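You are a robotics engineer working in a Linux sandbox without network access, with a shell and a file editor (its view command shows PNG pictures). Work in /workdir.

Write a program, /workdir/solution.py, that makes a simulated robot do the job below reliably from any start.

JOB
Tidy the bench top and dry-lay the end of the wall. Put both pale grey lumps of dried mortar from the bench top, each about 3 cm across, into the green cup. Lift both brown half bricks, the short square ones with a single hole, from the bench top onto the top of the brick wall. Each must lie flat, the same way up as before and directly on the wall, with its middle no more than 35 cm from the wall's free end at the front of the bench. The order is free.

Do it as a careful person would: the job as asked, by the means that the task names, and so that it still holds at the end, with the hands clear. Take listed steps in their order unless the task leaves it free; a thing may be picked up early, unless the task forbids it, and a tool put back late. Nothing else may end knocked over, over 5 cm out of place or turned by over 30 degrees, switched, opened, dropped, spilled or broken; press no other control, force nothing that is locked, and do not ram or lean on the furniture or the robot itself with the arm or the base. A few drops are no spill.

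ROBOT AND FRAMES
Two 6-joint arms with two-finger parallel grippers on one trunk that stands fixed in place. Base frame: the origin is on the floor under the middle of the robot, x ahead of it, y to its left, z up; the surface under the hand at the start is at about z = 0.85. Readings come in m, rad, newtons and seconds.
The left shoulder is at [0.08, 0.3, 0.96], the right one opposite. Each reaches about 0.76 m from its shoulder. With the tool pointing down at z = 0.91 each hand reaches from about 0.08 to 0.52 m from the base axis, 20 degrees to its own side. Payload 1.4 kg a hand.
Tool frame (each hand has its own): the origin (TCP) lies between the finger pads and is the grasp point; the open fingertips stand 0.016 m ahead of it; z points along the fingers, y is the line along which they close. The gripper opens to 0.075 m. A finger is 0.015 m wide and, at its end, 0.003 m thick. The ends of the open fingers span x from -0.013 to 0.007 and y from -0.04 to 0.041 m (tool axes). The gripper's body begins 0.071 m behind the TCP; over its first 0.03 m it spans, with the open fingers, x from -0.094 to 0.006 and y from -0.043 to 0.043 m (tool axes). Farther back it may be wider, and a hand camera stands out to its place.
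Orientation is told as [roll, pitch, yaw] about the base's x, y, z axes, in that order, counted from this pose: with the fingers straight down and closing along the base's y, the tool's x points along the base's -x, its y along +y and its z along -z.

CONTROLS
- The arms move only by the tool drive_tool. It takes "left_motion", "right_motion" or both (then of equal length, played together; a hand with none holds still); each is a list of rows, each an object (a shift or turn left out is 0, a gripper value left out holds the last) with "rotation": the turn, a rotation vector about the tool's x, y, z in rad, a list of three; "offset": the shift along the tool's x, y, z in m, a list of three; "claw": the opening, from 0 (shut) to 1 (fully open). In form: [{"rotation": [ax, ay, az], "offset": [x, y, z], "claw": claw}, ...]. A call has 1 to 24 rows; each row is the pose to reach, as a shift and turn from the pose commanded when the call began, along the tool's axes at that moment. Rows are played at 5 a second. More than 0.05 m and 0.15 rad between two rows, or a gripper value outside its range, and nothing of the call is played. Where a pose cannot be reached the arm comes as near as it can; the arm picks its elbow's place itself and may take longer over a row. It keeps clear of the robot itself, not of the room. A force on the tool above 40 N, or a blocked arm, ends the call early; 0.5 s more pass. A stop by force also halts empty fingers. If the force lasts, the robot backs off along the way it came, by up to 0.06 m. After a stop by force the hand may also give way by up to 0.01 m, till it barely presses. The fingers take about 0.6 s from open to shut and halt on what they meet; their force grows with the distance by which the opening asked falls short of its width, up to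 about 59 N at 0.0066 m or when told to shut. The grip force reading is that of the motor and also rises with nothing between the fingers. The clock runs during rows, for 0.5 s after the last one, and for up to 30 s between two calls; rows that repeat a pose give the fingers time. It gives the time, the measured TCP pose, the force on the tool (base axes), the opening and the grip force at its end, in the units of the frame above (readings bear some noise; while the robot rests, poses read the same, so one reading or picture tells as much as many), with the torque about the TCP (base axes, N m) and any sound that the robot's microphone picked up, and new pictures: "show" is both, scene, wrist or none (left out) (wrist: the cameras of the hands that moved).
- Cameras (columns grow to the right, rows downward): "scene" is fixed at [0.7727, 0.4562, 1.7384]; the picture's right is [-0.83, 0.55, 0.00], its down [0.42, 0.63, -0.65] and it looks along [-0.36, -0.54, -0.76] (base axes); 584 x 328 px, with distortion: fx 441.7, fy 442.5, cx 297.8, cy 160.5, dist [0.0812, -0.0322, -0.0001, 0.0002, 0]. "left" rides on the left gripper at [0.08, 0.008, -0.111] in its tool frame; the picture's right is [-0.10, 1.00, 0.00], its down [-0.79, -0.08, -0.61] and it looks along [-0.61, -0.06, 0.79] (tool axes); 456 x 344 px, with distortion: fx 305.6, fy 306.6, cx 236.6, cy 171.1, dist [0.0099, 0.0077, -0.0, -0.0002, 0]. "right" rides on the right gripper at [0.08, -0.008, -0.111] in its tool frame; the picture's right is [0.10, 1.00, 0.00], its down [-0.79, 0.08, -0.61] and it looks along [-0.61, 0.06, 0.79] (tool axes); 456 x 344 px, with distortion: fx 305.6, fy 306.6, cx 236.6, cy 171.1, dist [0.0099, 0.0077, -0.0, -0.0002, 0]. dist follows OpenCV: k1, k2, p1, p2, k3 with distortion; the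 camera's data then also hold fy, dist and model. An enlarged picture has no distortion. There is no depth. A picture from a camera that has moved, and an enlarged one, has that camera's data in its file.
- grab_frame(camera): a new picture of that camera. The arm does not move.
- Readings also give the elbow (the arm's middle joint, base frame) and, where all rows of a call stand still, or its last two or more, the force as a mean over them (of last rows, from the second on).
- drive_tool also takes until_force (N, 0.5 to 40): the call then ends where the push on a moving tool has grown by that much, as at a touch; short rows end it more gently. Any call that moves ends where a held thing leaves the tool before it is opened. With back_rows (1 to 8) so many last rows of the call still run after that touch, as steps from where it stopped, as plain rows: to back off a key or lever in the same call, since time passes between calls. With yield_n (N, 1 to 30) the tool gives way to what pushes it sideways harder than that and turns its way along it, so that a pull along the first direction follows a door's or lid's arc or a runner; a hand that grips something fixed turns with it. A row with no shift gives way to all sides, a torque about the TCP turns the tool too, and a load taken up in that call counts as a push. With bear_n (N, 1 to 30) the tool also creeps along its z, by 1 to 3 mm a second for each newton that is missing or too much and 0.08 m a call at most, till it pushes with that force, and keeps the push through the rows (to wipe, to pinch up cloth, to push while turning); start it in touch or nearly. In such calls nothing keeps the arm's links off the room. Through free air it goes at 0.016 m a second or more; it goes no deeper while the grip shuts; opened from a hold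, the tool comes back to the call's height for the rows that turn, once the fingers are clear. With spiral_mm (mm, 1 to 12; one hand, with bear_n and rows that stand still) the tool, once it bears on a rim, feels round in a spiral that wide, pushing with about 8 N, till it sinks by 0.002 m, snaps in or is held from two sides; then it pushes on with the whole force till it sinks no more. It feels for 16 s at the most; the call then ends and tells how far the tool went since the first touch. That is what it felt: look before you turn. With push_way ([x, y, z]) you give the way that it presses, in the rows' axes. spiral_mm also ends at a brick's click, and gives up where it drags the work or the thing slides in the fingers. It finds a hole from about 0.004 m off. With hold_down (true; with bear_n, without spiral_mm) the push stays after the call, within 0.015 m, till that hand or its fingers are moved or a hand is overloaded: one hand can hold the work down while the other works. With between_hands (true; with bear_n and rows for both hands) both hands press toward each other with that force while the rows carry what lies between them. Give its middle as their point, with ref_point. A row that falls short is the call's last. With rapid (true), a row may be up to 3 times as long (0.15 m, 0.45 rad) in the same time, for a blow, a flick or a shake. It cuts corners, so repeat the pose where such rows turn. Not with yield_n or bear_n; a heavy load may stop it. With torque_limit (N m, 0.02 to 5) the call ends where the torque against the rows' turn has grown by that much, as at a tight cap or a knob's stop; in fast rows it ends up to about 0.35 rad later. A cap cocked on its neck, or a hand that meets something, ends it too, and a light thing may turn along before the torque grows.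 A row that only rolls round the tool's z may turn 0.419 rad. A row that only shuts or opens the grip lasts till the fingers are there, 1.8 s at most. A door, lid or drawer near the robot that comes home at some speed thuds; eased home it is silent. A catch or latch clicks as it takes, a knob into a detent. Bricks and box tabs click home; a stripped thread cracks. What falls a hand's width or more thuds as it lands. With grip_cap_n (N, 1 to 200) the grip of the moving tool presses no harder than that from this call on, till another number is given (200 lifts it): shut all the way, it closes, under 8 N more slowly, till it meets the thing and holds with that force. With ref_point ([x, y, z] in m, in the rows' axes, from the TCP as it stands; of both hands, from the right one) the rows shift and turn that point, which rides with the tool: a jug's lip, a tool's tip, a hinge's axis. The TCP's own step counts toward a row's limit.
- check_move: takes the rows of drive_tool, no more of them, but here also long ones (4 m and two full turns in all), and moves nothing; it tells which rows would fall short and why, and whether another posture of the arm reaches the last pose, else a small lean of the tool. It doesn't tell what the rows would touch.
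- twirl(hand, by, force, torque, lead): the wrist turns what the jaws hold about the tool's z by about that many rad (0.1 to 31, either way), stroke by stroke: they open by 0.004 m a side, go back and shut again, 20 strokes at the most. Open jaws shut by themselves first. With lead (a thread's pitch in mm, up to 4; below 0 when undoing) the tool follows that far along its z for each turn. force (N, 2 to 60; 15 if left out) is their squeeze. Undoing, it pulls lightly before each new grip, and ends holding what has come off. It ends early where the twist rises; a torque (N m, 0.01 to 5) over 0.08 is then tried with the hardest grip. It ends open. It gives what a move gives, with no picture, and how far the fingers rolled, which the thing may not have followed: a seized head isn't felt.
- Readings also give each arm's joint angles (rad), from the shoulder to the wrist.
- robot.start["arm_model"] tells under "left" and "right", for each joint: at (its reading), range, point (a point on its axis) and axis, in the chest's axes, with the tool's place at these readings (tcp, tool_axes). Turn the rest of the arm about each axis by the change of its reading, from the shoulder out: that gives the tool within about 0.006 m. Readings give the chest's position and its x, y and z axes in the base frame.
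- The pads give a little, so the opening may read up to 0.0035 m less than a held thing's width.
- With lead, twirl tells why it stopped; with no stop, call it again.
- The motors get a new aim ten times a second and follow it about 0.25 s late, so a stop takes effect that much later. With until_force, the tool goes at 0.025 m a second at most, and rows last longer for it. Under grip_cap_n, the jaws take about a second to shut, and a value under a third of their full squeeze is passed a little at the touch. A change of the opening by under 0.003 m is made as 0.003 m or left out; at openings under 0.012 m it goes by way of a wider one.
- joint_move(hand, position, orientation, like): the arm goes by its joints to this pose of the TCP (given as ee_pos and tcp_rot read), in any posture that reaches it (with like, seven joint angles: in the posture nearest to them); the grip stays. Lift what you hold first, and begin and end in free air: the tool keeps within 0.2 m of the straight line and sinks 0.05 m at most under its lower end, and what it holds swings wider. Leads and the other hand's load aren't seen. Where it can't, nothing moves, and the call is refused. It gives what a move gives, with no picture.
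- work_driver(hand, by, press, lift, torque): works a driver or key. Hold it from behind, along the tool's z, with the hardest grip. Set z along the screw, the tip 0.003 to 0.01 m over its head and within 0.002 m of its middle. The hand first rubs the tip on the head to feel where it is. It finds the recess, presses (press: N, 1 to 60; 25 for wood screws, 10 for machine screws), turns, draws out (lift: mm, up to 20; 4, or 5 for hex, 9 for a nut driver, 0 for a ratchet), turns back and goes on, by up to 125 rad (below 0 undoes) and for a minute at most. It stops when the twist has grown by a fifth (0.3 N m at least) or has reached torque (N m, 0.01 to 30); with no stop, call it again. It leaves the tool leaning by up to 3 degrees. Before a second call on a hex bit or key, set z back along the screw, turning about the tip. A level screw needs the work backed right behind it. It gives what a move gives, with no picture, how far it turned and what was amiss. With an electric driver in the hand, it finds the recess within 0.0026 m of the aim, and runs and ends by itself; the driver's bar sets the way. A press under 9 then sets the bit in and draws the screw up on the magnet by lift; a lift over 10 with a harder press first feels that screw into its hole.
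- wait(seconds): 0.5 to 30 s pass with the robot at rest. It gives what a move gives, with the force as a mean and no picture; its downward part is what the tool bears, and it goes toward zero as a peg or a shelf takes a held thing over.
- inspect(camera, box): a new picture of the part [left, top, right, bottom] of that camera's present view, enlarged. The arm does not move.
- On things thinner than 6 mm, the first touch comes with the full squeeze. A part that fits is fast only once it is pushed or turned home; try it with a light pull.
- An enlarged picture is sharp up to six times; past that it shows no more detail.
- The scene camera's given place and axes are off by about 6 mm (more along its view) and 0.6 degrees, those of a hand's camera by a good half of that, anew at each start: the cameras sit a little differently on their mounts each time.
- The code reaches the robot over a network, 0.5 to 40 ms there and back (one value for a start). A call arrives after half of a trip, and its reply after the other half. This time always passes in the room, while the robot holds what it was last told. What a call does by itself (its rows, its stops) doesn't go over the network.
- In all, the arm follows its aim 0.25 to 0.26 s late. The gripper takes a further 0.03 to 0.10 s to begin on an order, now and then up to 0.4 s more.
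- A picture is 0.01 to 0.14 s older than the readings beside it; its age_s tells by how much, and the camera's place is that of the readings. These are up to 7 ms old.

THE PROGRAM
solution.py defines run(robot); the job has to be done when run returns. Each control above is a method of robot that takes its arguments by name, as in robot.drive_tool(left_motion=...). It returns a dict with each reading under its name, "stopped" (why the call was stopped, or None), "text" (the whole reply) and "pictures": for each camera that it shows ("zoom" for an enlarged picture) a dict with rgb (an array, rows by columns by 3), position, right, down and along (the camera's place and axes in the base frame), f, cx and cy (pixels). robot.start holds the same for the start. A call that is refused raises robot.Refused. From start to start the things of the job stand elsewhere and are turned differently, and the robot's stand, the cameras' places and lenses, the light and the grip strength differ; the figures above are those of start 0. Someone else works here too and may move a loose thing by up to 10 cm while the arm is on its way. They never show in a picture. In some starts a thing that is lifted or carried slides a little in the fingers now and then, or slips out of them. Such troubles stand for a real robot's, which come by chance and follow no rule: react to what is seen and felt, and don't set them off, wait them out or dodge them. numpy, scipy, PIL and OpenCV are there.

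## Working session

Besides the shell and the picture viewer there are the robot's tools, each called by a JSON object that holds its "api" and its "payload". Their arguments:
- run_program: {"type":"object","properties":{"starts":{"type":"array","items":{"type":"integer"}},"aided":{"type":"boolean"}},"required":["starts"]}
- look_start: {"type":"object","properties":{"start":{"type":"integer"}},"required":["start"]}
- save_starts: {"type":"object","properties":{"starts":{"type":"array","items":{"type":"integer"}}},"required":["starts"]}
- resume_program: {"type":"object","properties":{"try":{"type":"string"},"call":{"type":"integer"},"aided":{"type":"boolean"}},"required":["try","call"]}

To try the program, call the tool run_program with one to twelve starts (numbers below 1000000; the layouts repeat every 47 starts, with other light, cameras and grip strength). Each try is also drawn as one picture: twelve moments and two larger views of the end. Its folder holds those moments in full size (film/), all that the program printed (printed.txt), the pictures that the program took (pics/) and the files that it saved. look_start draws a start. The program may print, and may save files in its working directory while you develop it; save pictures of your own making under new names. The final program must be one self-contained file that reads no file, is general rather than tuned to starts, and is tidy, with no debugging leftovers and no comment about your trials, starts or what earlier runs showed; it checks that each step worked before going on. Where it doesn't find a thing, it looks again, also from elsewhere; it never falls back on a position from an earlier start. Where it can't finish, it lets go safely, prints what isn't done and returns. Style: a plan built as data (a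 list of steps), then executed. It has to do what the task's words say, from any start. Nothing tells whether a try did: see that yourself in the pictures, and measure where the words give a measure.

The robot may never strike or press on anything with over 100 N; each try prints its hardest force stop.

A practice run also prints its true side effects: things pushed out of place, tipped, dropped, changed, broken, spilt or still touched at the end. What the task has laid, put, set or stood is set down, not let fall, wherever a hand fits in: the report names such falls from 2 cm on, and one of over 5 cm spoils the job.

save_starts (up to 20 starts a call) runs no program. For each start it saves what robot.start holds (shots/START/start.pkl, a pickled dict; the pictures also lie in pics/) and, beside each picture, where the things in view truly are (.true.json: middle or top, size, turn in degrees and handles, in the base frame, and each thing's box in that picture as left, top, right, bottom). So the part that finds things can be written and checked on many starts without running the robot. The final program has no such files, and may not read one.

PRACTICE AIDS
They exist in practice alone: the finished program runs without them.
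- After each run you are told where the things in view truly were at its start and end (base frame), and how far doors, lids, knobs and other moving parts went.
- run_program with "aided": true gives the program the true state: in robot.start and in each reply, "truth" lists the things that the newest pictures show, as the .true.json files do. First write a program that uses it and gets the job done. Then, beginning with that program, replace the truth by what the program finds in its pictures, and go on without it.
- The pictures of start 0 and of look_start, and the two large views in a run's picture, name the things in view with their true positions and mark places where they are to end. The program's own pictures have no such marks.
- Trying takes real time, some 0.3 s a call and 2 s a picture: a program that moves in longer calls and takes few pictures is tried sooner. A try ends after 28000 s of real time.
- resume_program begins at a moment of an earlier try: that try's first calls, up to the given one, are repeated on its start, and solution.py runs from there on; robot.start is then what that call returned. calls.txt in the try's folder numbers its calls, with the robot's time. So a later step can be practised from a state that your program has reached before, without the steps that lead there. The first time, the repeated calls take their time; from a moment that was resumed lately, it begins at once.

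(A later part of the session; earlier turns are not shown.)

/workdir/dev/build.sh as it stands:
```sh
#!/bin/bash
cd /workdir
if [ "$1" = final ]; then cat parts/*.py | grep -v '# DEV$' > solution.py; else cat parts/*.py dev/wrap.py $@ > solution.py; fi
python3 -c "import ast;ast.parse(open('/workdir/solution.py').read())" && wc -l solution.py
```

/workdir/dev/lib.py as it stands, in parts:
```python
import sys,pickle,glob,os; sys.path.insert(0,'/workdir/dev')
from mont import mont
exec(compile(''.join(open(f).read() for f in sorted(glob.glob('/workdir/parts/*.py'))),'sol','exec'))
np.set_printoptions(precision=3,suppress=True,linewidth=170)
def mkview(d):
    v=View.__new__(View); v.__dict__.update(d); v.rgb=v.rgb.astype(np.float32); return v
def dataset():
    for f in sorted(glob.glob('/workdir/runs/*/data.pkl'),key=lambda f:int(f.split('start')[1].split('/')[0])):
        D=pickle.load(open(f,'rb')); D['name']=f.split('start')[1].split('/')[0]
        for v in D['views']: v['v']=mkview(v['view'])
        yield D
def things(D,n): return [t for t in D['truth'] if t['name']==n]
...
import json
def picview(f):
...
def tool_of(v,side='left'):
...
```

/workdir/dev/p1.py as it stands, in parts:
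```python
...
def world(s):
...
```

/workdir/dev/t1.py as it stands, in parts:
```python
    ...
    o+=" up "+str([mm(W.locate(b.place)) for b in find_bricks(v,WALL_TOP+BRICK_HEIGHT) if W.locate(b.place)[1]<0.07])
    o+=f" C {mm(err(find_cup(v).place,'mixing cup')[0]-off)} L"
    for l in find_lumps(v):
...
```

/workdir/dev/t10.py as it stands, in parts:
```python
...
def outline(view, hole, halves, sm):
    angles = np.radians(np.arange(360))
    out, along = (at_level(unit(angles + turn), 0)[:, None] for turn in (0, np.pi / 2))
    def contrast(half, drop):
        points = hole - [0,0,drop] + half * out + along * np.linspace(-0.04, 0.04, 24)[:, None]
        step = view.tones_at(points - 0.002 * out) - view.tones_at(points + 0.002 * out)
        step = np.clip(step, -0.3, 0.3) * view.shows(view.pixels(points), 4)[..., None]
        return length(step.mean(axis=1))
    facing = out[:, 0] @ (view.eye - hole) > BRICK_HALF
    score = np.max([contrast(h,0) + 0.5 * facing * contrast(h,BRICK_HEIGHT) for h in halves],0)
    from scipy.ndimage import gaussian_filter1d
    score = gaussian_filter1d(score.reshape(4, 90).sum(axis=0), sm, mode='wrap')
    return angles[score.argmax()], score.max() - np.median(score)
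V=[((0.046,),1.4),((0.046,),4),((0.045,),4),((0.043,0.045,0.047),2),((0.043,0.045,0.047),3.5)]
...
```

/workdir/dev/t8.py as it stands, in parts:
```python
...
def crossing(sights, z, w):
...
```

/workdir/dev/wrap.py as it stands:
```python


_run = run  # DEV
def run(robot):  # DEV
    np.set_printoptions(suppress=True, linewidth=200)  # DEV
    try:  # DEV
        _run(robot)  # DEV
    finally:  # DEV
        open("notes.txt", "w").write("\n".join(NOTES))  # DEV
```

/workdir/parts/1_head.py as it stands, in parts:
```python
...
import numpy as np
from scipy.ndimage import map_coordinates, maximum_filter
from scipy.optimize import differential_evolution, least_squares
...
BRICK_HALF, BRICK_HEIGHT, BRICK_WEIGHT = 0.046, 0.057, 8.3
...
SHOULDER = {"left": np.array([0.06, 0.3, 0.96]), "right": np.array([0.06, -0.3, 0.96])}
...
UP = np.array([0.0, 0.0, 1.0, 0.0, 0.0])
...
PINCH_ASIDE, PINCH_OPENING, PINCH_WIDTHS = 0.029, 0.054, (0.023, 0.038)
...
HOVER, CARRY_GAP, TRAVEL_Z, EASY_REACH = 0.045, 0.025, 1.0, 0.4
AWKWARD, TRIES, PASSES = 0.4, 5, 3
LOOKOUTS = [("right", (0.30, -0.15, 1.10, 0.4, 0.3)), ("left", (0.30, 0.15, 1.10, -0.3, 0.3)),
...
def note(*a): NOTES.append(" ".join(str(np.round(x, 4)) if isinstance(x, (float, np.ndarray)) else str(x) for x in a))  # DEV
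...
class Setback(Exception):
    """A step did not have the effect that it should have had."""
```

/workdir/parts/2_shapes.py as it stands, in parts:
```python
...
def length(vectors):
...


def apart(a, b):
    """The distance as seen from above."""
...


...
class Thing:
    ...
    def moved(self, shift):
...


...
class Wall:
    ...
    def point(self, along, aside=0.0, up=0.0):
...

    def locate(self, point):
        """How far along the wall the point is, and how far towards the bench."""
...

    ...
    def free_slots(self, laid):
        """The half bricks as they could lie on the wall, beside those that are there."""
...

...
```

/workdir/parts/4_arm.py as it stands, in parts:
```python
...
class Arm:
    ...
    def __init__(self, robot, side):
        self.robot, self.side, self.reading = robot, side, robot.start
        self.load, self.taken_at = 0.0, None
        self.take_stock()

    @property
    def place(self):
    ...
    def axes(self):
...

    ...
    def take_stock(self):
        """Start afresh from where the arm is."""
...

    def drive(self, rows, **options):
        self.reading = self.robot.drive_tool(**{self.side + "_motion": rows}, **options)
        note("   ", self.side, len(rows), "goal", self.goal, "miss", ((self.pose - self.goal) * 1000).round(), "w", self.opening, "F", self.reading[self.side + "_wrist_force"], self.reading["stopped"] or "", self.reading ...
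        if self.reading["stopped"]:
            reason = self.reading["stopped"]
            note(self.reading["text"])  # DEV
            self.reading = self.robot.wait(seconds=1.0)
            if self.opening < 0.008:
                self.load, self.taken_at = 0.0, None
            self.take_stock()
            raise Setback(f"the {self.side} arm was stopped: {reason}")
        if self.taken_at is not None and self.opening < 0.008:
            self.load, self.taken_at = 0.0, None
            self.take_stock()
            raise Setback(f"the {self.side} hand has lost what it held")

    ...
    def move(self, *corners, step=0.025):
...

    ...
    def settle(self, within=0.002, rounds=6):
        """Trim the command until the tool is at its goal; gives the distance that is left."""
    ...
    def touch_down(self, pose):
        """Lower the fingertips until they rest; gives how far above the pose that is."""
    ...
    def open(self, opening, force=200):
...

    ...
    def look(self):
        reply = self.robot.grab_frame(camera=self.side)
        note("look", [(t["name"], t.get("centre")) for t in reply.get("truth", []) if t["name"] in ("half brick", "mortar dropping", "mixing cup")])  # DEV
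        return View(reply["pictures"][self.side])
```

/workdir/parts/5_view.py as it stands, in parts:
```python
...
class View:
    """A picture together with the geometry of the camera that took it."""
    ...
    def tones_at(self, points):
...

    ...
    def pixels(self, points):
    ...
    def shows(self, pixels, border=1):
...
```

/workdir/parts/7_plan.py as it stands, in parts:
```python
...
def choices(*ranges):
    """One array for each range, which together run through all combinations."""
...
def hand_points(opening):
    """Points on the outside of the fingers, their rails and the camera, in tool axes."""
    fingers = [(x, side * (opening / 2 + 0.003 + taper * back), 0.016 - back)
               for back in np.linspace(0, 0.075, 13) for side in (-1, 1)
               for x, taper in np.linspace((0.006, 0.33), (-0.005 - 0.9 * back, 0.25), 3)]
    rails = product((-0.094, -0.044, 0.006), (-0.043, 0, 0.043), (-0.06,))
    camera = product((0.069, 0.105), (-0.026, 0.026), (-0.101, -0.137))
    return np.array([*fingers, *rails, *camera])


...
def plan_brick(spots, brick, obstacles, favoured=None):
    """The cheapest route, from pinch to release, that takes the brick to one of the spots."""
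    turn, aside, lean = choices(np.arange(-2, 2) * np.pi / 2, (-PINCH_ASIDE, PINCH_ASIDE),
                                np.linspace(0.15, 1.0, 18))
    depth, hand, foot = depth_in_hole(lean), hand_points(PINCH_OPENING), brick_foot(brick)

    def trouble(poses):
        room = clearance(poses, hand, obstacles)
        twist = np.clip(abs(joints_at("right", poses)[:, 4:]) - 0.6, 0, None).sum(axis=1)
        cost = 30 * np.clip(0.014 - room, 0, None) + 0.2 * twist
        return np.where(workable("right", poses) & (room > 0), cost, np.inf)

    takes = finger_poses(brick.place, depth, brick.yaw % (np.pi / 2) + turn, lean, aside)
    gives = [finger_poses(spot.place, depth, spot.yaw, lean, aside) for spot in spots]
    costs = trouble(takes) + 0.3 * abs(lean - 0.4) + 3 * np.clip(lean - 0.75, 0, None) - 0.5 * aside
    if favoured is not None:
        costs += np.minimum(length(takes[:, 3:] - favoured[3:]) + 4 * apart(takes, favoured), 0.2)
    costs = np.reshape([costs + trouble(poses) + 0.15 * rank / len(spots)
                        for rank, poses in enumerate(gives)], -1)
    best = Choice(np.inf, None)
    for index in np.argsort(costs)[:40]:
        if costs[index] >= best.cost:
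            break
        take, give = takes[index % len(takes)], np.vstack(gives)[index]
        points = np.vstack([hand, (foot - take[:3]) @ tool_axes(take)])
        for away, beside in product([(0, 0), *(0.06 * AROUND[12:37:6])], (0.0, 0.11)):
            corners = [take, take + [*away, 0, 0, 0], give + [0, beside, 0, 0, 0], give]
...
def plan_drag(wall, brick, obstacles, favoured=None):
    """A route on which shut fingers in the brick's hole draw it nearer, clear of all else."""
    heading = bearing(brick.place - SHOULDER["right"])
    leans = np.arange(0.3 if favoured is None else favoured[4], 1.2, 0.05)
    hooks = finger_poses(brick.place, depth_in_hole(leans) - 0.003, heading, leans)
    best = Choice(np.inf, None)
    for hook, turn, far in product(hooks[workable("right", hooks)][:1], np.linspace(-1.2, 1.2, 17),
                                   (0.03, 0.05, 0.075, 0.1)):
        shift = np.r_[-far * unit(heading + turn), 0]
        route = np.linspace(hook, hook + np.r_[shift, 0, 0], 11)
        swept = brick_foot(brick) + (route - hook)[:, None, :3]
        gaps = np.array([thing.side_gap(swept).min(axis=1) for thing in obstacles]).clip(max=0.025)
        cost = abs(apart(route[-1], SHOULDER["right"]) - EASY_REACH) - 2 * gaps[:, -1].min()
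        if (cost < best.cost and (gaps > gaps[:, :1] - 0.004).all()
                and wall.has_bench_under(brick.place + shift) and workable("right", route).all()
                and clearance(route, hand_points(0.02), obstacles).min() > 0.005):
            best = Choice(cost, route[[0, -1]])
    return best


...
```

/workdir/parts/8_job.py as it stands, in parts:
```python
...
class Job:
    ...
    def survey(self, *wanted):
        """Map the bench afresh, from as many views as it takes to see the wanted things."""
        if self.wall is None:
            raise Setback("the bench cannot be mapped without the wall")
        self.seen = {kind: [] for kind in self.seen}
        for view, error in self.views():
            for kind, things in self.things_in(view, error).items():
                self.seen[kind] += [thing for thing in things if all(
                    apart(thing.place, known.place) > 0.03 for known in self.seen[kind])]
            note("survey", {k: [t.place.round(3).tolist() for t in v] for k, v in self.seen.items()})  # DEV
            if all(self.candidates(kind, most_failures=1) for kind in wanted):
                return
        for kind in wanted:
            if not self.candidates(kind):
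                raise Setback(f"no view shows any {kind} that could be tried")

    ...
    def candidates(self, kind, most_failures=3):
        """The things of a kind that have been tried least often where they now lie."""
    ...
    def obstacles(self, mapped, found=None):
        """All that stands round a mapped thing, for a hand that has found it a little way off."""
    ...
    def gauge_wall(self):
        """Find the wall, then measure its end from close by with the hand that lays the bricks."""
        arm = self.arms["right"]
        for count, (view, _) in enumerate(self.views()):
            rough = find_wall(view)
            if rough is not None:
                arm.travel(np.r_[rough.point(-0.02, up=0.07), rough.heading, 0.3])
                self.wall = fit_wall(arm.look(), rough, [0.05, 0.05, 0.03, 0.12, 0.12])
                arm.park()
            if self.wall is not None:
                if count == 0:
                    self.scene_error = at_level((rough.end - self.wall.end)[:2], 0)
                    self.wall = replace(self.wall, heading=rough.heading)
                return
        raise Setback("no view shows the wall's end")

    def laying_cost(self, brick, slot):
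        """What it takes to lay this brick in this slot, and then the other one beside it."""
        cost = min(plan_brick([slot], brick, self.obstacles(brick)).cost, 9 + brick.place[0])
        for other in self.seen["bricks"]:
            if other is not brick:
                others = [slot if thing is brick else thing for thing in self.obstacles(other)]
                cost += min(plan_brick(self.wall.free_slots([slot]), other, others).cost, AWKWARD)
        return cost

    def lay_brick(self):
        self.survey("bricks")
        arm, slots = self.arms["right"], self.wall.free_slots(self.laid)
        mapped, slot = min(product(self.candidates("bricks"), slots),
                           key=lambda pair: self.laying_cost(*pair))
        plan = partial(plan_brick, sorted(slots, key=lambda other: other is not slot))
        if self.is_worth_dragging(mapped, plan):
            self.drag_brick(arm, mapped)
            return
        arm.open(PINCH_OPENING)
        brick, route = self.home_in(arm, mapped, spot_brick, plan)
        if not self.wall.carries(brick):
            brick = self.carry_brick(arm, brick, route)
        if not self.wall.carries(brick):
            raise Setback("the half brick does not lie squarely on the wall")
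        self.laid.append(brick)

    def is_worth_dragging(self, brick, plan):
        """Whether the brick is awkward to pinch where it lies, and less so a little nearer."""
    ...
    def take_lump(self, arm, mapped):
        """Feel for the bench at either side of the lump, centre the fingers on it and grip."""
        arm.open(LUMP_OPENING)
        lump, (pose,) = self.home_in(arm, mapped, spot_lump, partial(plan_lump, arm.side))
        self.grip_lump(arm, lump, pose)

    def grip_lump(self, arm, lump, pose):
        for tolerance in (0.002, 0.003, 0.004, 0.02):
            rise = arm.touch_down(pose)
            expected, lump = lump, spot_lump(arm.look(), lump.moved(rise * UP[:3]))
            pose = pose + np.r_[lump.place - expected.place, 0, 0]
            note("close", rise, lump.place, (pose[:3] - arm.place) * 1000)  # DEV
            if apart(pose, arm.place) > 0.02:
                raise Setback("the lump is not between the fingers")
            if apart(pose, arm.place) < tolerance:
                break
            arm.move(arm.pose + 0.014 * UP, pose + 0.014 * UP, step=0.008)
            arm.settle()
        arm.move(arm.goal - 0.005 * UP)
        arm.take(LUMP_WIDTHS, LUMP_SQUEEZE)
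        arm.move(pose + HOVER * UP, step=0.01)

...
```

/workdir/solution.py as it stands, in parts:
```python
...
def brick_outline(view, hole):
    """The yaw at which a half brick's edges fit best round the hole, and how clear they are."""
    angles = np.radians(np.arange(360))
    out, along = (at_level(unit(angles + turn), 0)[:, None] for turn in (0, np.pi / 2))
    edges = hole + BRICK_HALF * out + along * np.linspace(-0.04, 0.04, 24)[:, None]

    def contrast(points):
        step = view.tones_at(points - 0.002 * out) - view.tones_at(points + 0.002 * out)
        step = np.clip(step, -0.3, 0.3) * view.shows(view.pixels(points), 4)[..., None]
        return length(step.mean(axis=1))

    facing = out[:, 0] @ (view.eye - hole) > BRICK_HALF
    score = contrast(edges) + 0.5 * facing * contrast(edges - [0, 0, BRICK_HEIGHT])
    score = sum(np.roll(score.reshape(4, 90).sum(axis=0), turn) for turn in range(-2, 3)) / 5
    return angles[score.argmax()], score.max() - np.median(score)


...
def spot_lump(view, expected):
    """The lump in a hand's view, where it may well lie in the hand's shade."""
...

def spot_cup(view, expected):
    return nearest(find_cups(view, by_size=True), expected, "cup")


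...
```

```bash
cd /workdir; python3 - <<'E'
p='parts/6_find.py'; s=open(p).read()
a=s.index("    edges = hole + BRICK_HALF * out"); b=s.index("    return angles[score.argmax()]")
s=s[:a]+'''    halves = BRICK_HALF + np.linspace(-0.003, 0.003, 4)
    edges = hole + np.multiply.outer(halves, out) + along * np.linspace(-0.04, 0.04, 24)[:, None]

    def contrast(points):
        step = view.tones_at(points - 0.002 * out) - view.tones_at(points + 0.002 * out)
        step = np.clip(step, -0.3, 0.3) * view.shows(view.pixels(points), 4)[..., None]
        return length(step.mean(axis=-2))

    facing = out[:, 0] @ (view.eye - hole) > BRICK_HALF
    score = (contrast(edges) + 0.5 * facing * contrast(edges - [0, 0, BRICK_HEIGHT])).max(axis=0)
    score = gaussian_filter1d(score.reshape(4, 90).sum(axis=0), 2, mode="wrap")
'''+s[b:]
s=s.replace('''def spot_cup(view, expected):''','''def crossing(sights, z):
    """The place that agrees best with lines of sight (eye, point) and, loosely, with a level."""
    across = [np.cross(np.eye(3), (point - eye) / length(point - eye)) for eye, point in sights]
    offsets = [matrix @ point for matrix, (_, point) in zip(across, sights)]
    best = np.linalg.pinv(np.vstack([*across, [0, 0, 0.35]])) @ np.hstack([*offsets, 0.35 * z])
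    return np.r_[best[:2], z]


def spot_cup(view, expected):''')
open(p,'w').write(s)
p='parts/1_head.py'; s=open(p).read()
s=s.replace("from scipy.ndimage import map_coordinates","from scipy.ndimage import gaussian_filter1d, map_coordinates")
s=s.replace("AWKWARD, TRIES, PASSES = 0.4, 5, 3","AWKWARD, TRIES, PASSES = 0.4, 5, 1")
open(p,'w').write(s)
p='parts/7_plan.py'; s=open(p).read()
s=s.replace('''    turn, aside, lean = choices(np.arange(-2, 2) * np.pi / 2, (-PINCH_ASIDE, PINCH_ASIDE),
                                np.linspace(0.15, 1.0, 18))''','''    turn, lean = choices(np.arange(-2, 2) * np.pi / 2, np.linspace(0.15, 1.0, 18))''')
s=s.replace("+ turn, lean, aside)","+ turn, lean, PINCH_ASIDE)").replace("spot.yaw, lean, aside)","spot.yaw, lean, PINCH_ASIDE)").replace(" - 0.5 * aside\n","\n")
s=s.replace('''    costs = np.reshape([costs + trouble(poses) + 0.15 * rank / len(spots)
                        for rank, poses in enumerate(gives)], -1)''','''    costs = np.ravel([costs + trouble(poses) + 0.2 * rank for rank, poses in enumerate(gives)])''')
s=s.replace('''"""Points on the outside of the fingers, their rails and the camera, in tool axes."""''','''"""Points on the outside of the fingers, their rails, the camera and the wrist (tool axes)."""''')
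s=s.replace('''    return np.array([*fingers, *rails, *camera])''','''    wrist = product((-0.044,), (-0.09, 0.09), (-0.1666,))
    return np.array([*fingers, *rails, *camera, *wrist])''')
s=s.replace("(0.03, 0.05, 0.075, 0.1)","(0.05, 0.075, 0.1)")
open(p,'w').write(s)
p='parts/4_arm.py'; s=open(p).read()
s=s.replace('''        return View(reply["pictures"][self.side])''','''        self.view = View(reply["pictures"][self.side])
        return self.view''')
s=s.replace('''        self.load, self.taken_at = 0.0, None
        self.take_stock()

    @property''','''        self.load, self.taken_at, self.view = 0.0, None, None
        self.take_stock()

    @property''')
s=s.replace('''        if self.reading["stopped"]:
''','''        [(note("LEANT", x), print("LEANT", x, self.goal.round(3))) for x in self.reading["text"].split("\\n") if "leant" in x]  # DEV
        if self.reading["stopped"]:
''')
s=s.replace("            note(self.reading[\"text\"])  # DEV\n","")
open(p,'w').write(s)
p='parts/8_job.py'; s=open(p).read()
s=s.replace("apart(thing.place, known.place) > 0.03 for","apart(thing.place, known.place) > 0.07 for")
s=s.replace("rough.point(-0.02, up=0.07)","rough.point(-0.02, 0.055, 0.07)")
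a=s.index("    def laying_cost("); b=s.index("        if self.is_worth_dragging(")
s=s[:a]+'''    def lay_brick(self):
        self.survey("bricks")
        arm, plan = self.arms["right"], partial(plan_brick, self.wall.free_slots(self.laid))
        mapped = min(self.candidates("bricks"), key=lambda b: plan(b, self.obstacles(b)).cost
                     .clip(max=9) + 0.1 * apart(b.place, SHOULDER["right"]))
'''.replace('''key=lambda b: plan(b, self.obstacles(b)).cost
                     .clip(max=9) + 0.1 * apart(b.place, SHOULDER["right"]))''','''
                     key=lambda brick: (plan(brick, self.obstacles(brick)).cost, brick.place[0]))''').replace(', \n',',\n')+s[b:]
a=s.index("        self.grip_lump(arm, lump, pose)"); b=s.index("        arm.move(arm.goal - 0.005 * UP)")
s=s[:a]+'''        offset = pose - np.r_[lump.place, 0, 0]
        for tolerance in (0.003, 0.004, 0.005, 0.02):
            from_above = arm.view.eye, lump.place
            rise = arm.touch_down(pose)
            lump = spot_lump(arm.look(), lump.moved(rise * UP[:3]))
            place = crossing([from_above, (arm.view.eye, lump.place)], lump.place[2])
            pose = offset + np.r_[place, 0, 0]
            note("close", rise, lump.place, place, (pose[:3] - arm.place) * 1000)  # DEV
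            if apart(pose, arm.place) > 0.02:
                raise Setback("the lump is not between the fingers")
            if apart(pose, arm.place) < tolerance:
                break
            arm.move(arm.pose + 0.014 * UP, pose + HOVER * UP, step=0.01)
            arm.settle()
            lump = spot_lump(arm.look(), replace(lump, place=place))
'''+s[b:]
open(p,'w').write(s)
E
cat > dev/p3.py <<'E'
exec(open('/workdir/dev/p1.py').read().split("if __name__")[0])
for s in range(30):
    W,B,L,C,K=world(s); t0=time.time(); laid=[]; out=f'{s:2}'
    d=lambda p:'NONE' if p.route is None else f"c{p.cost:.2f} h{np.degrees(p.route[0,3]):.0f} l{np.degrees(p.route[0,4]):.0f} s{W.locate(p.route[-1])[0]:.2f} up{p.route[:,2].max()-p.route[0,2]:.3f}"
    for it in range(5):
        if not B: break
        ob=lambda b:[x for x in B+L+C+K+laid+W.obstacles() if x is not b]; plan=partial(plan_brick,W.free_slots(laid))
        b=min(B,key=lambda b:(plan(b,ob(b)).cost,b.place[0])); p=plan(b,ob(b))
        if p.cost>AWKWARD:
            g=plan_drag(W,b,ob(b)).route
            if g is not None and plan(b.moved((g[1]-g[0])[:3]),ob(b)).cost<=p.cost-0.1:
                B.remove(b); B.append(b.moved((g[1]-g[0])[:3]*0.85)); out+=f' | ({d(p)}) DRAG {(g[1]-g[0])[:2]}'; continue
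        out+=' | '+d(p); B.remove(b)
        if p.route is not None: laid.append(min(W.free_slots(laid),key=lambda q:apart(q.place,p.route[-1])))
    print(out)
E
python3 dev/p3.py; sed -i 's/find_cup(/find_cups(/' dev/t1.py; cat dev/t1.py
```

```text
 0 | c0.03 h9 l23 s0.18 up0.069 | c0.10 h0 l34 s0.06 up0.069
 1 | c0.03 h16 l23 s0.18 up0.069 | c0.03 h0 l23 s0.06 up0.069
 2 | c0.06 h38 l26 s0.18 up0.069 | c0.06 h4 l29 s0.06 up0.069
 3 | c0.07 h47 l32 s0.18 up0.069 | c0.14 h2 l43 s0.06 up0.069
 4 | c0.04 h-3 l26 s0.18 up0.069 | c0.03 h58 l23 s0.06 up0.069
 5 | c0.06 h59 l23 s0.18 up0.069 | (c1.21 h0 l57 s0.06 up0.069) DRAG [-0.084 -0.055] | c0.11 h0 l37 s0.06 up0.069
 6 | c0.03 h52 l23 s0.18 up0.069 | c0.06 h41 l26 s0.06 up0.069
 7 | c0.12 h13 l40 s0.18 up0.069 | c0.07 h34 l32 s0.06 up0.069
 8 | c0.12 h26 l40 s0.18 up0.069 | (NONE) DRAG [-0.096 -0.029] | c0.14 h59 l40 s0.06 up0.069
 9 | c0.12 h-18 l40 s0.18 up0.069 | c0.07 h45 l32 s0.06 up0.069
10 | c0.03 h5 l23 s0.18 up0.069 | c0.03 h4 l23 s0.06 up0.069
11 | c0.03 h21 l23 s0.18 up0.069 | c0.07 h80 l23 s0.06 up0.069
12 | c0.03 h17 l23 s0.18 up0.069 | c0.06 h16 l29 s0.06 up0.069
13 | c0.12 h22 l40 s0.18 up0.069 | c0.31 h0 l46 s0.06 up0.069
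14 | c0.03 h7 l23 s0.18 up0.069 | c0.03 h-7 l23 s0.06 up0.069
15 | c0.03 h3 l23 s0.18 up0.069 | c0.15 h-18 l43 s0.06 up0.069
16 | c0.03 h58 l23 s0.18 up0.069 | c0.04 h2 l23 s0.06 up0.069
17 | c0.07 h-21 l32 s0.18 up0.069 | (NONE) DRAG [-0.096 -0.027] | c0.05 h3 l26 s0.06 up0.069
18 | c0.03 h-16 l23 s0.18 up0.069 | c0.04 h-5 l23 s0.06 up0.069
19 | c0.03 h16 l23 s0.18 up0.069 | c0.07 h27 l29 s0.06 up0.069
20 | c0.03 h39 l23 s0.18 up0.069 | c0.12 h69 l34 s0.06 up0.069
21 | c0.03 h34 l23 s0.18 up0.069 | c0.03 h9 l23 s0.06 up0.069
22 | c0.03 h5 l23 s0.18 up0.069 | c0.06 h52 l29 s0.06 up0.069
23 | c0.05 h-29 l23 s0.18 up0.069 | c0.03 h22 l23 s0.06 up0.069
24 | c0.12 h19 l40 s0.18 up0.069 | c0.12 h31 l40 s0.06 up0.069
25 | c0.12 h37 l40 s0.18 up0.069 | c0.17 h73 l43 s0.06 up0.069
26 | c0.12 h-17 l40 s0.18 up0.069 | (NONE) DRAG [-0.056 -0.083] | c0.10 h-5 l37 s0.06 up0.069
27 | c0.03 h47 l23 s0.18 up0.069 | c0.04 h5 l23 s0.06 up0.069
28 | c0.03 h14 l23 s0.18 up0.069 | c0.07 h-9 l26 s0.06 up0.069
29 | c0.03 h9 l23 s0.18 up0.069 | c0.05 h75 l23 s0.06 up0.069
exec(open('/workdir/dev/lib.py').read())
import time
mm=lambda x:(np.array(x)*1e3).round().astype(int)
for D in dataset():
    v=D['views'][0]['v']; t0=time.time()
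    w=things(D,'brick wall top'); c=np.array(w[0]['top'][:2]) if w else np.array([0.5,-0.391])
    W=find_wall(v); off=W.end[:2]-c+[0.19,0]; o=f"{D['name']:>3} wall {mm(off)} {np.degrees(W.heading):.1f} B"
    def err(p,n):
        T=things(D,n); t=min(T,key=lambda t:length(p[:2]-t['centre'][:2])); return p[:2]-t['centre'][:2],t
    for b in find_bricks(v,BRICK_TOP):
        if W.locate(b.place)[1]<0.07: continue
        e,t=err(b.place,'half brick'); o+=f" {mm(e-off)}{(np.degrees(b.yaw)-t['yaw']+45)%90-45:.0f}"
    o+=" up "+str([mm(W.locate(b.place)) for b in find_bricks(v,WALL_TOP+BRICK_HEIGHT) if W.locate(b.place)[1]<0.07])
    o+=f" C {mm(err(find_cups(v).place,'mixing cup')[0]-off)} L"
    for l in find_lumps(v):
        if W.locate(l.place)[1]>0.1: o+=f" {mm(err(l.place,'mortar dropping')[0]-off)}"
    o+=" blk "+' '.join(str(mm(b.place)//10) for b in find_blocks(v))
    print(o,f"t{time.time()-t0:.1f}")
    o='      wrist'
    for V in D['views']:
        v=V['v']
        if V['tag']=='brick':
            B=sorted(find_bricks(v,BRICK_TOP,True),key=lambda b:apart(b.place,V['target']))
            o+=f" B{mm(B[0].place-np.r_[V['target'][:2],BRICK_TOP])}{(np.degrees(B[0].yaw)-V['yaw']+45)%90-45:.0f}" if B else ' B none'
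        if V['tag']=='cup':
            C=find_cups(v,True); o+=f" C{mm(C.place-np.r_[V['target'][:2],0.935])} {np.degrees(DEBUG[-1][0][3:]).round()}" if C else ' C none'
        if V['tag']=='lump':
            B=sorted(find_lumps(v),key=lambda b:apart(b.place,V['target'])); o+=f" L{mm((B[0].place-V['target'])[:2])}" if B else ' L none'
    print(o)
```

```bash
cd /workdir; sed -i 's/find_cups(v).place/find_cups(v)[0].place/; s/C=find_cups(v,True);/C=(find_cups(v,True)+[None])[0];/' dev/t1.py; python3 dev/t1.py | grep -v wrist | cut -c1-150; dev/build.sh
```

```text
  0 wall [-9 -2] -0.2 B [3 0]0 [1 0]0 up [] C [3 1] L [1 2] [4 3] blk [70  0 90] [70 -5 90] t0.9
  1 wall [ -1 -11] 0.4 B [-1  4]-1 [0 3]-1 up [] C [-3  6] L [1 5] [0 4] blk [62 -1 90] [62  5 90] [61 25 92] [61 31 92] t1.0
  2 wall [-11  14] -0.1 B [-1 -2]0 [ 0 -2]0 up [] C [-5  2] L [ 0 -1] [-2 -1] blk  t0.9
  3 wall [ 14 -11] -0.2 B [-2  1]0 [-2  1]0 up [] C [-1  0] L [-2  1] [-3  1] blk [67  4 90] [68 -1 90] [68 30 92] [68 24 92] [ 31 -40  92] t1.1
  4 wall [25 12] -0.5 B [-2 -3]1 [-5 -3]0 up [] C [-4 -5] L [-1 -6] [ 0 -5] [280  22] blk [62  6 90] [63  1 90] [61 32 92] [62 26 92] t1.0
  8 wall [-9 -5] -0.2 B [ 0 -1]0 [0 0]-1 up [] C [ 4 -2] L [1 0] [ 1 -1] blk [73 10 90] [73  4 90] [73 29 92] t1.0
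 10 wall [30  3] 0.2 B [-10  -6]2 [-7 -3]2 up [] C [-19 -13] L [-11  -7] [-12 -10] blk [67 -4 90] [68 -9 90] t0.9
 11 wall [4 7] -0.1 B [-3 -1]0 [-4 -2]0 up [] C [-5 -2] L [-2 -4] [-4 -2] blk [61  0 90] [61  6 90] [60 26 92] [60 32 92] t1.0
 12 wall [21  7] 0.1 B [-6 -2]1 [-5 -1]1 up [] C [-9 -4] L [-7 -2] [-3 -2] blk [72  2 90] [73 -3 90] [71 21 92] t1.0
 15 wall [-3 -3] -0.4 B [ 4 -1]-1 [ 2 -1]-1 up [] C [6 0] L [ 5 -2] [4 0] blk [78 -1 90] [78  4 90] [78 25 92] [77 31 92] t1.0
 16 wall [-16 -18] 0.6 B [1 6]0 [0 4]0 up [] C [-1  7] L [3 8] [-1  4] blk [59  4 90] [59 -1 90] t1.1
 17 wall [14  1] 0.5 B [-5  0]1 [-7  0]0 up [] C [-13  -4] L [-5 -3] [-7 -3] blk [66  0 90] [66  5 90] [65 25 92] [64 31 92] t0.9
 21 wall [ 8 -1] -0.3 B [ 0 -1]0 [-1 -1]0 up [] C [ 0 -3] L [ 1 -1] [ 1 -1] blk [67  1 90] [67  7 90] t1.0
 27 wall [-17   2] -0.3 B [7 4]0 [6 2]0 up [] C [2 9] L [10  4] [4 4] blk [66  1 90] [66  6 90] [65 27 92] t1.0
1278 solution.py
```

{"api": "run_program", "payload": {"starts": [8,26,5,13,3,25], "aided": true}}

```text
start 8: the program ran to its end; ended at 979 s after 666 calls; force stops 1, the hardest at 40 N; side effects: none; picture: runs/016_start8/film.png
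truly, at the start (base frame, m): mortar dropping middle [0.54, -0.04, 0.86], turned -80.0 degrees; mixing cup middle [0.588, 0.268, 0.893], turned 70.0 degrees; mortar dropping middle [0.636, 0.073, 0.858], turned -178.0 degrees; half brick middle [0.556, -0.212, 0.878], turned 116.0 degrees; brick wall top top [0.65, -0.391, 0.894], turned -90.0 degrees; half brick middle [0.708, -0.101, 0.878], turned 149.0 degrees; mortared block middle [0.743, 0.335, 0.887], turned -88.0 degrees; concrete block middle [0.743, 0.08, 0.878], turned -87.0 degrees
truly, at the end (base frame, m): mortar dropping middle [0.6, 0.271, 0.864], turned -33.0 degrees; mixing cup middle [0.588, 0.268, 0.893], turned 70.0 degrees; mortar dropping middle [0.619, 0.274, 0.871], turned -176.0 degrees; half brick middle [0.556, -0.212, 0.878], turned 116.0 degrees; brick wall top top [0.65, -0.391, 0.894], turned -90.0 degrees; half brick middle [0.708, -0.101, 0.878], turned 149.0 degrees
Could not yet lay the first half brick on the wall: the finger did not go into the hole
Could not yet lay the first half brick on the wall: there is no room or reach for the hand
Could not yet lay the first half brick on the wall: the finger did not go into the hole
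Could not yet lay the first half brick on the wall: there is no room or reach for the hand
Could not yet lay the first half brick on the wall: the finger did not go into the hole
Could not yet lay the second half brick on the wall: there is no room or reach for the hand
Could not yet lay the second half brick on the wall: the finger did not go into the hole
Could not yet lay the second half brick on the wall: there is no room or reach for the hand
Could not yet lay the second half brick on the wall: no view shows any bricks that could be tried
Could not yet lay the second half brick on the wall: no view shows any bricks that could be tried
Could not yet put the first lump into the cup: the hand's camera does not show the cup
Could not yet put the first lump into the cup: the left arm was stopped: stopped in row 5 (left hand): the force on the tool passed its limit at 40 N (the readings are from after the stop); the commanded pose is now the measured one
Could not yet put the first lump into the cup: there is no room or reach for the hand
Not done: lay the first half brick on the wall; lay the second half brick on the wall

start 26: the program ran to its end; ended at 315 s after 225 calls; force stops 0; side effects: none; picture: runs/016_start26/film.png
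truly, at the start (base frame, m): mortar dropping middle [0.471, 0.005, 0.86], turned -87.0 degrees; mixing cup middle [0.509, 0.228, 0.893], turned 177.0 degrees; mortar dropping middle [0.581, 0.128, 0.858], turned 118.0 degrees; half brick middle [0.593, -0.149, 0.878], turned 73.0 degrees; brick wall top top [0.65, -0.391, 0.894], turned -90.0 degrees; half brick middle [0.613, 0.022, 0.878], turned 175.0 degrees; mortared block middle [0.733, 0.335, 0.887], turned -88.0 degrees
truly, at the end (base frame, m): mortar dropping middle [0.503, 0.228, 0.864], turned -32.0 degrees; mixing cup middle [0.509, 0.228, 0.893], turned 177.0 degrees; mortar dropping middle [0.538, 0.221, 0.861], turned 72.0 degrees; half brick middle [0.654, -0.398, 0.922], turned 91.0 degrees; half brick middle [0.523, -0.396, 0.922], turned -179.0 degrees
Could not yet lay the second half brick on the wall: the hand's camera does not show the half brick
The job is done.

start 5: the program ran to its end; ended at 262 s after 188 calls; force stops 0; side effects: none; picture: runs/016_start5/film.png
truly, at the start (base frame, m): mortar dropping middle [0.521, 0.206, 0.86], turned 92.0 degrees; mixing cup middle [0.569, 0.318, 0.893], turned 160.0 degrees; mortar dropping middle [0.529, 0.012, 0.858], turned 124.0 degrees; half brick middle [0.525, -0.189, 0.878], turned -31.0 degrees; brick wall top top [0.55, -0.391, 0.894], turned -90.0 degrees; half brick middle [0.654, -0.03, 0.878], turned -90.0 degrees; mortared block middle [0.769, 0.335, 0.887], turned -88.0 degrees; concrete block middle [0.769, 0.08, 0.878], turned -87.0 degrees
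truly, at the end (base frame, m): mortar dropping middle [0.584, 0.338, 0.868], turned -31.0 degrees; mixing cup middle [0.567, 0.318, 0.893], turned 157.0 degrees; mortar dropping middle [0.57, 0.325, 0.862], turned 172.0 degrees; half brick middle [0.542, -0.384, 0.922], turned -2.0 degrees; half brick middle [0.417, -0.387, 0.922], turned -91.0 degrees
truly, parts that move: agitator switch turns from -40 (shut) to 40 (open) degrees: -40 at the start, -40 to -40 on the way, -40 at the end; emergency stop slides from 0 (shut) to 8 (open) mm: 0 at the start, 0 to 0 on the way, 0 at the end
The job is done.

start 13: the program ran to its end; ended at 460 s after 323 calls; force stops 0; side effects: none; picture: runs/016_start13/film.png
truly, at the start (base frame, m): mortar dropping middle [0.515, -0.053, 0.86], turned 156.0 degrees; mixing cup middle [0.563, 0.242, 0.893], turned 36.0 degrees; mortar dropping middle [0.59, 0.078, 0.858], turned 47.0 degrees; half brick middle [0.598, -0.189, 0.878], turned -158.0 degrees; brick wall top top [0.65, -0.391, 0.894], turned -90.0 degrees; half brick middle [0.6, -0.03, 0.878], turned -90.0 degrees; mortared block middle [0.715, 0.335, 0.887], turned -88.0 degrees; concrete block middle [0.715, 0.08, 0.878], turned -87.0 degrees; face brick middle [0.715, 0.59, 0.878], turned -94.0 degrees
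truly, at the end (base frame, m): mortar dropping middle [0.569, 0.239, 0.864], turned 165.0 degrees; mixing cup middle [0.563, 0.242, 0.893], turned 37.0 degrees; mortar dropping middle [0.563, 0.246, 0.877], turned 22.0 degrees; half brick middle [0.648, -0.389, 0.922], turned -177.0 degrees; half brick middle [0.521, -0.391, 0.922], turned -88.0 degrees
Could not yet lay the second half brick on the wall: the finger did not go into the hole
Could not yet lay the second half brick on the wall: the finger did not go into the hole
Could not yet lay the second half brick on the wall: the finger did not go into the hole
The job is done.

start 3: the program ran to its end; ended at 238 s after 179 calls; force stops 0; side effects: none; picture: runs/016_start3/film.png
truly, at the start (base frame, m): mortar dropping middle [0.425, -0.087, 0.86], turned 79.0 degrees; mixing cup middle [0.526, 0.287, 0.893], turned 16.0 degrees; mortar dropping middle [0.494, 0.191, 0.858], turned -79.0 degrees; half brick middle [0.539, -0.148, 0.878], turned 137.0 degrees; brick wall top top [0.6, -0.441, 0.894], turned -90.0 degrees; half brick middle [0.549, 0.013, 0.878], turned 92.0 degrees; mortared block middle [0.671, 0.285, 0.887], turned -88.0 degrees; concrete block middle [0.671, 0.03, 0.878], turned -87.0 degrees; face brick middle [0.671, 0.54, 0.878], turned -94.0 degrees
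truly, at the end (base frame, m): mortar dropping middle [0.533, 0.288, 0.864], turned 160.0 degrees; mixing cup middle [0.529, 0.287, 0.893], turned 20.0 degrees; mortar dropping middle [0.527, 0.291, 0.879], turned -174.0 degrees; half brick middle [0.598, -0.451, 0.922], turned 90.0 degrees; half brick middle [0.478, -0.45, 0.922], turned 91.0 degrees
The job is done.

start 25: the program ran to its end; ended at 806 s after 529 calls; force stops 0; side effects: half brick tipped; picture: runs/016_start25/film.png
truly, at the start (base frame, m): mortar dropping middle [0.487, -0.068, 0.86], turned 22.0 degrees; mixing cup middle [0.552, 0.325, 0.893], turned -92.0 degrees; mortar dropping middle [0.576, 0.106, 0.858], turned -108.0 degrees; half brick middle [0.655, -0.196, 0.878], turned -53.0 degrees; brick wall top top [0.65, -0.391, 0.894], turned -90.0 degrees; half brick middle [0.603, -0.041, 0.878], turned -107.0 degrees; mortared block middle [0.739, 0.335, 0.887], turned -88.0 degrees; concrete block middle [0.739, 0.08, 0.878], turned -87.0 degrees; face brick middle [0.739, 0.59, 0.878], turned -94.0 degrees
truly, at the end (base frame, m): mortar dropping middle [0.559, 0.32, 0.864], turned 15.0 degrees; mixing cup middle [0.552, 0.324, 0.893], turned -93.0 degrees; mortar dropping middle [0.609, 0.052, 0.858], turned -88.0 degrees; half brick middle [0.642, -0.425, 0.922], turned -85.0 degrees; brick wall top top [0.65, -0.391, 0.894], turned -90.0 degrees; half brick middle [0.636, -0.31, 0.883], turned 180.0 degrees
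Could not yet lay the first half brick on the wall: the hand's camera does not show the half brick
Could not yet lay the first half brick on the wall: the finger did not go into the hole
Could not yet lay the first half brick on the wall: the half brick does not lie squarely on the wall
Could not yet lay the first half brick on the wall: there is no room or reach for the hand
Could not yet lay the first half brick on the wall: there is no room or reach for the hand
Could not yet lay the second half brick on the wall: there is no room or reach for the hand
Could not yet lay the second half brick on the wall: there is no room or reach for the hand
Could not yet lay the second half brick on the wall: no view shows any bricks that could be tried
Could not yet lay the second half brick on the wall: no view shows any bricks that could be tried
Could not yet lay the second half brick on the wall: no view shows any bricks that could be tried
Could not yet put the first lump into the cup: the left arm was stopped: stopped in row 3 (left hand): the held thing left the tool; the commanded pose is now the measured one
Could not yet put the second lump into the cup: the fingers closed to 0 mm, which is no proper hold
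Could not yet put the second lump into the cup: the left arm was stopped: stopped in row 1 (left hand): the held thing left the tool; the commanded pose is now the measured one
Could not yet put the second lump into the cup: the fingers closed to 0 mm, which is no proper hold
Could not yet put the second lump into the cup: the fingers closed to 0 mm, which is no proper hold
Could not yet put the second lump into the cup: the left arm was stopped: stopped in row 1 (left hand): the held thing left the tool; the commanded pose is now the measured one
Not done: lay the first half brick on the wall; lay the second half brick on the wall; put the second lump into the cup
```

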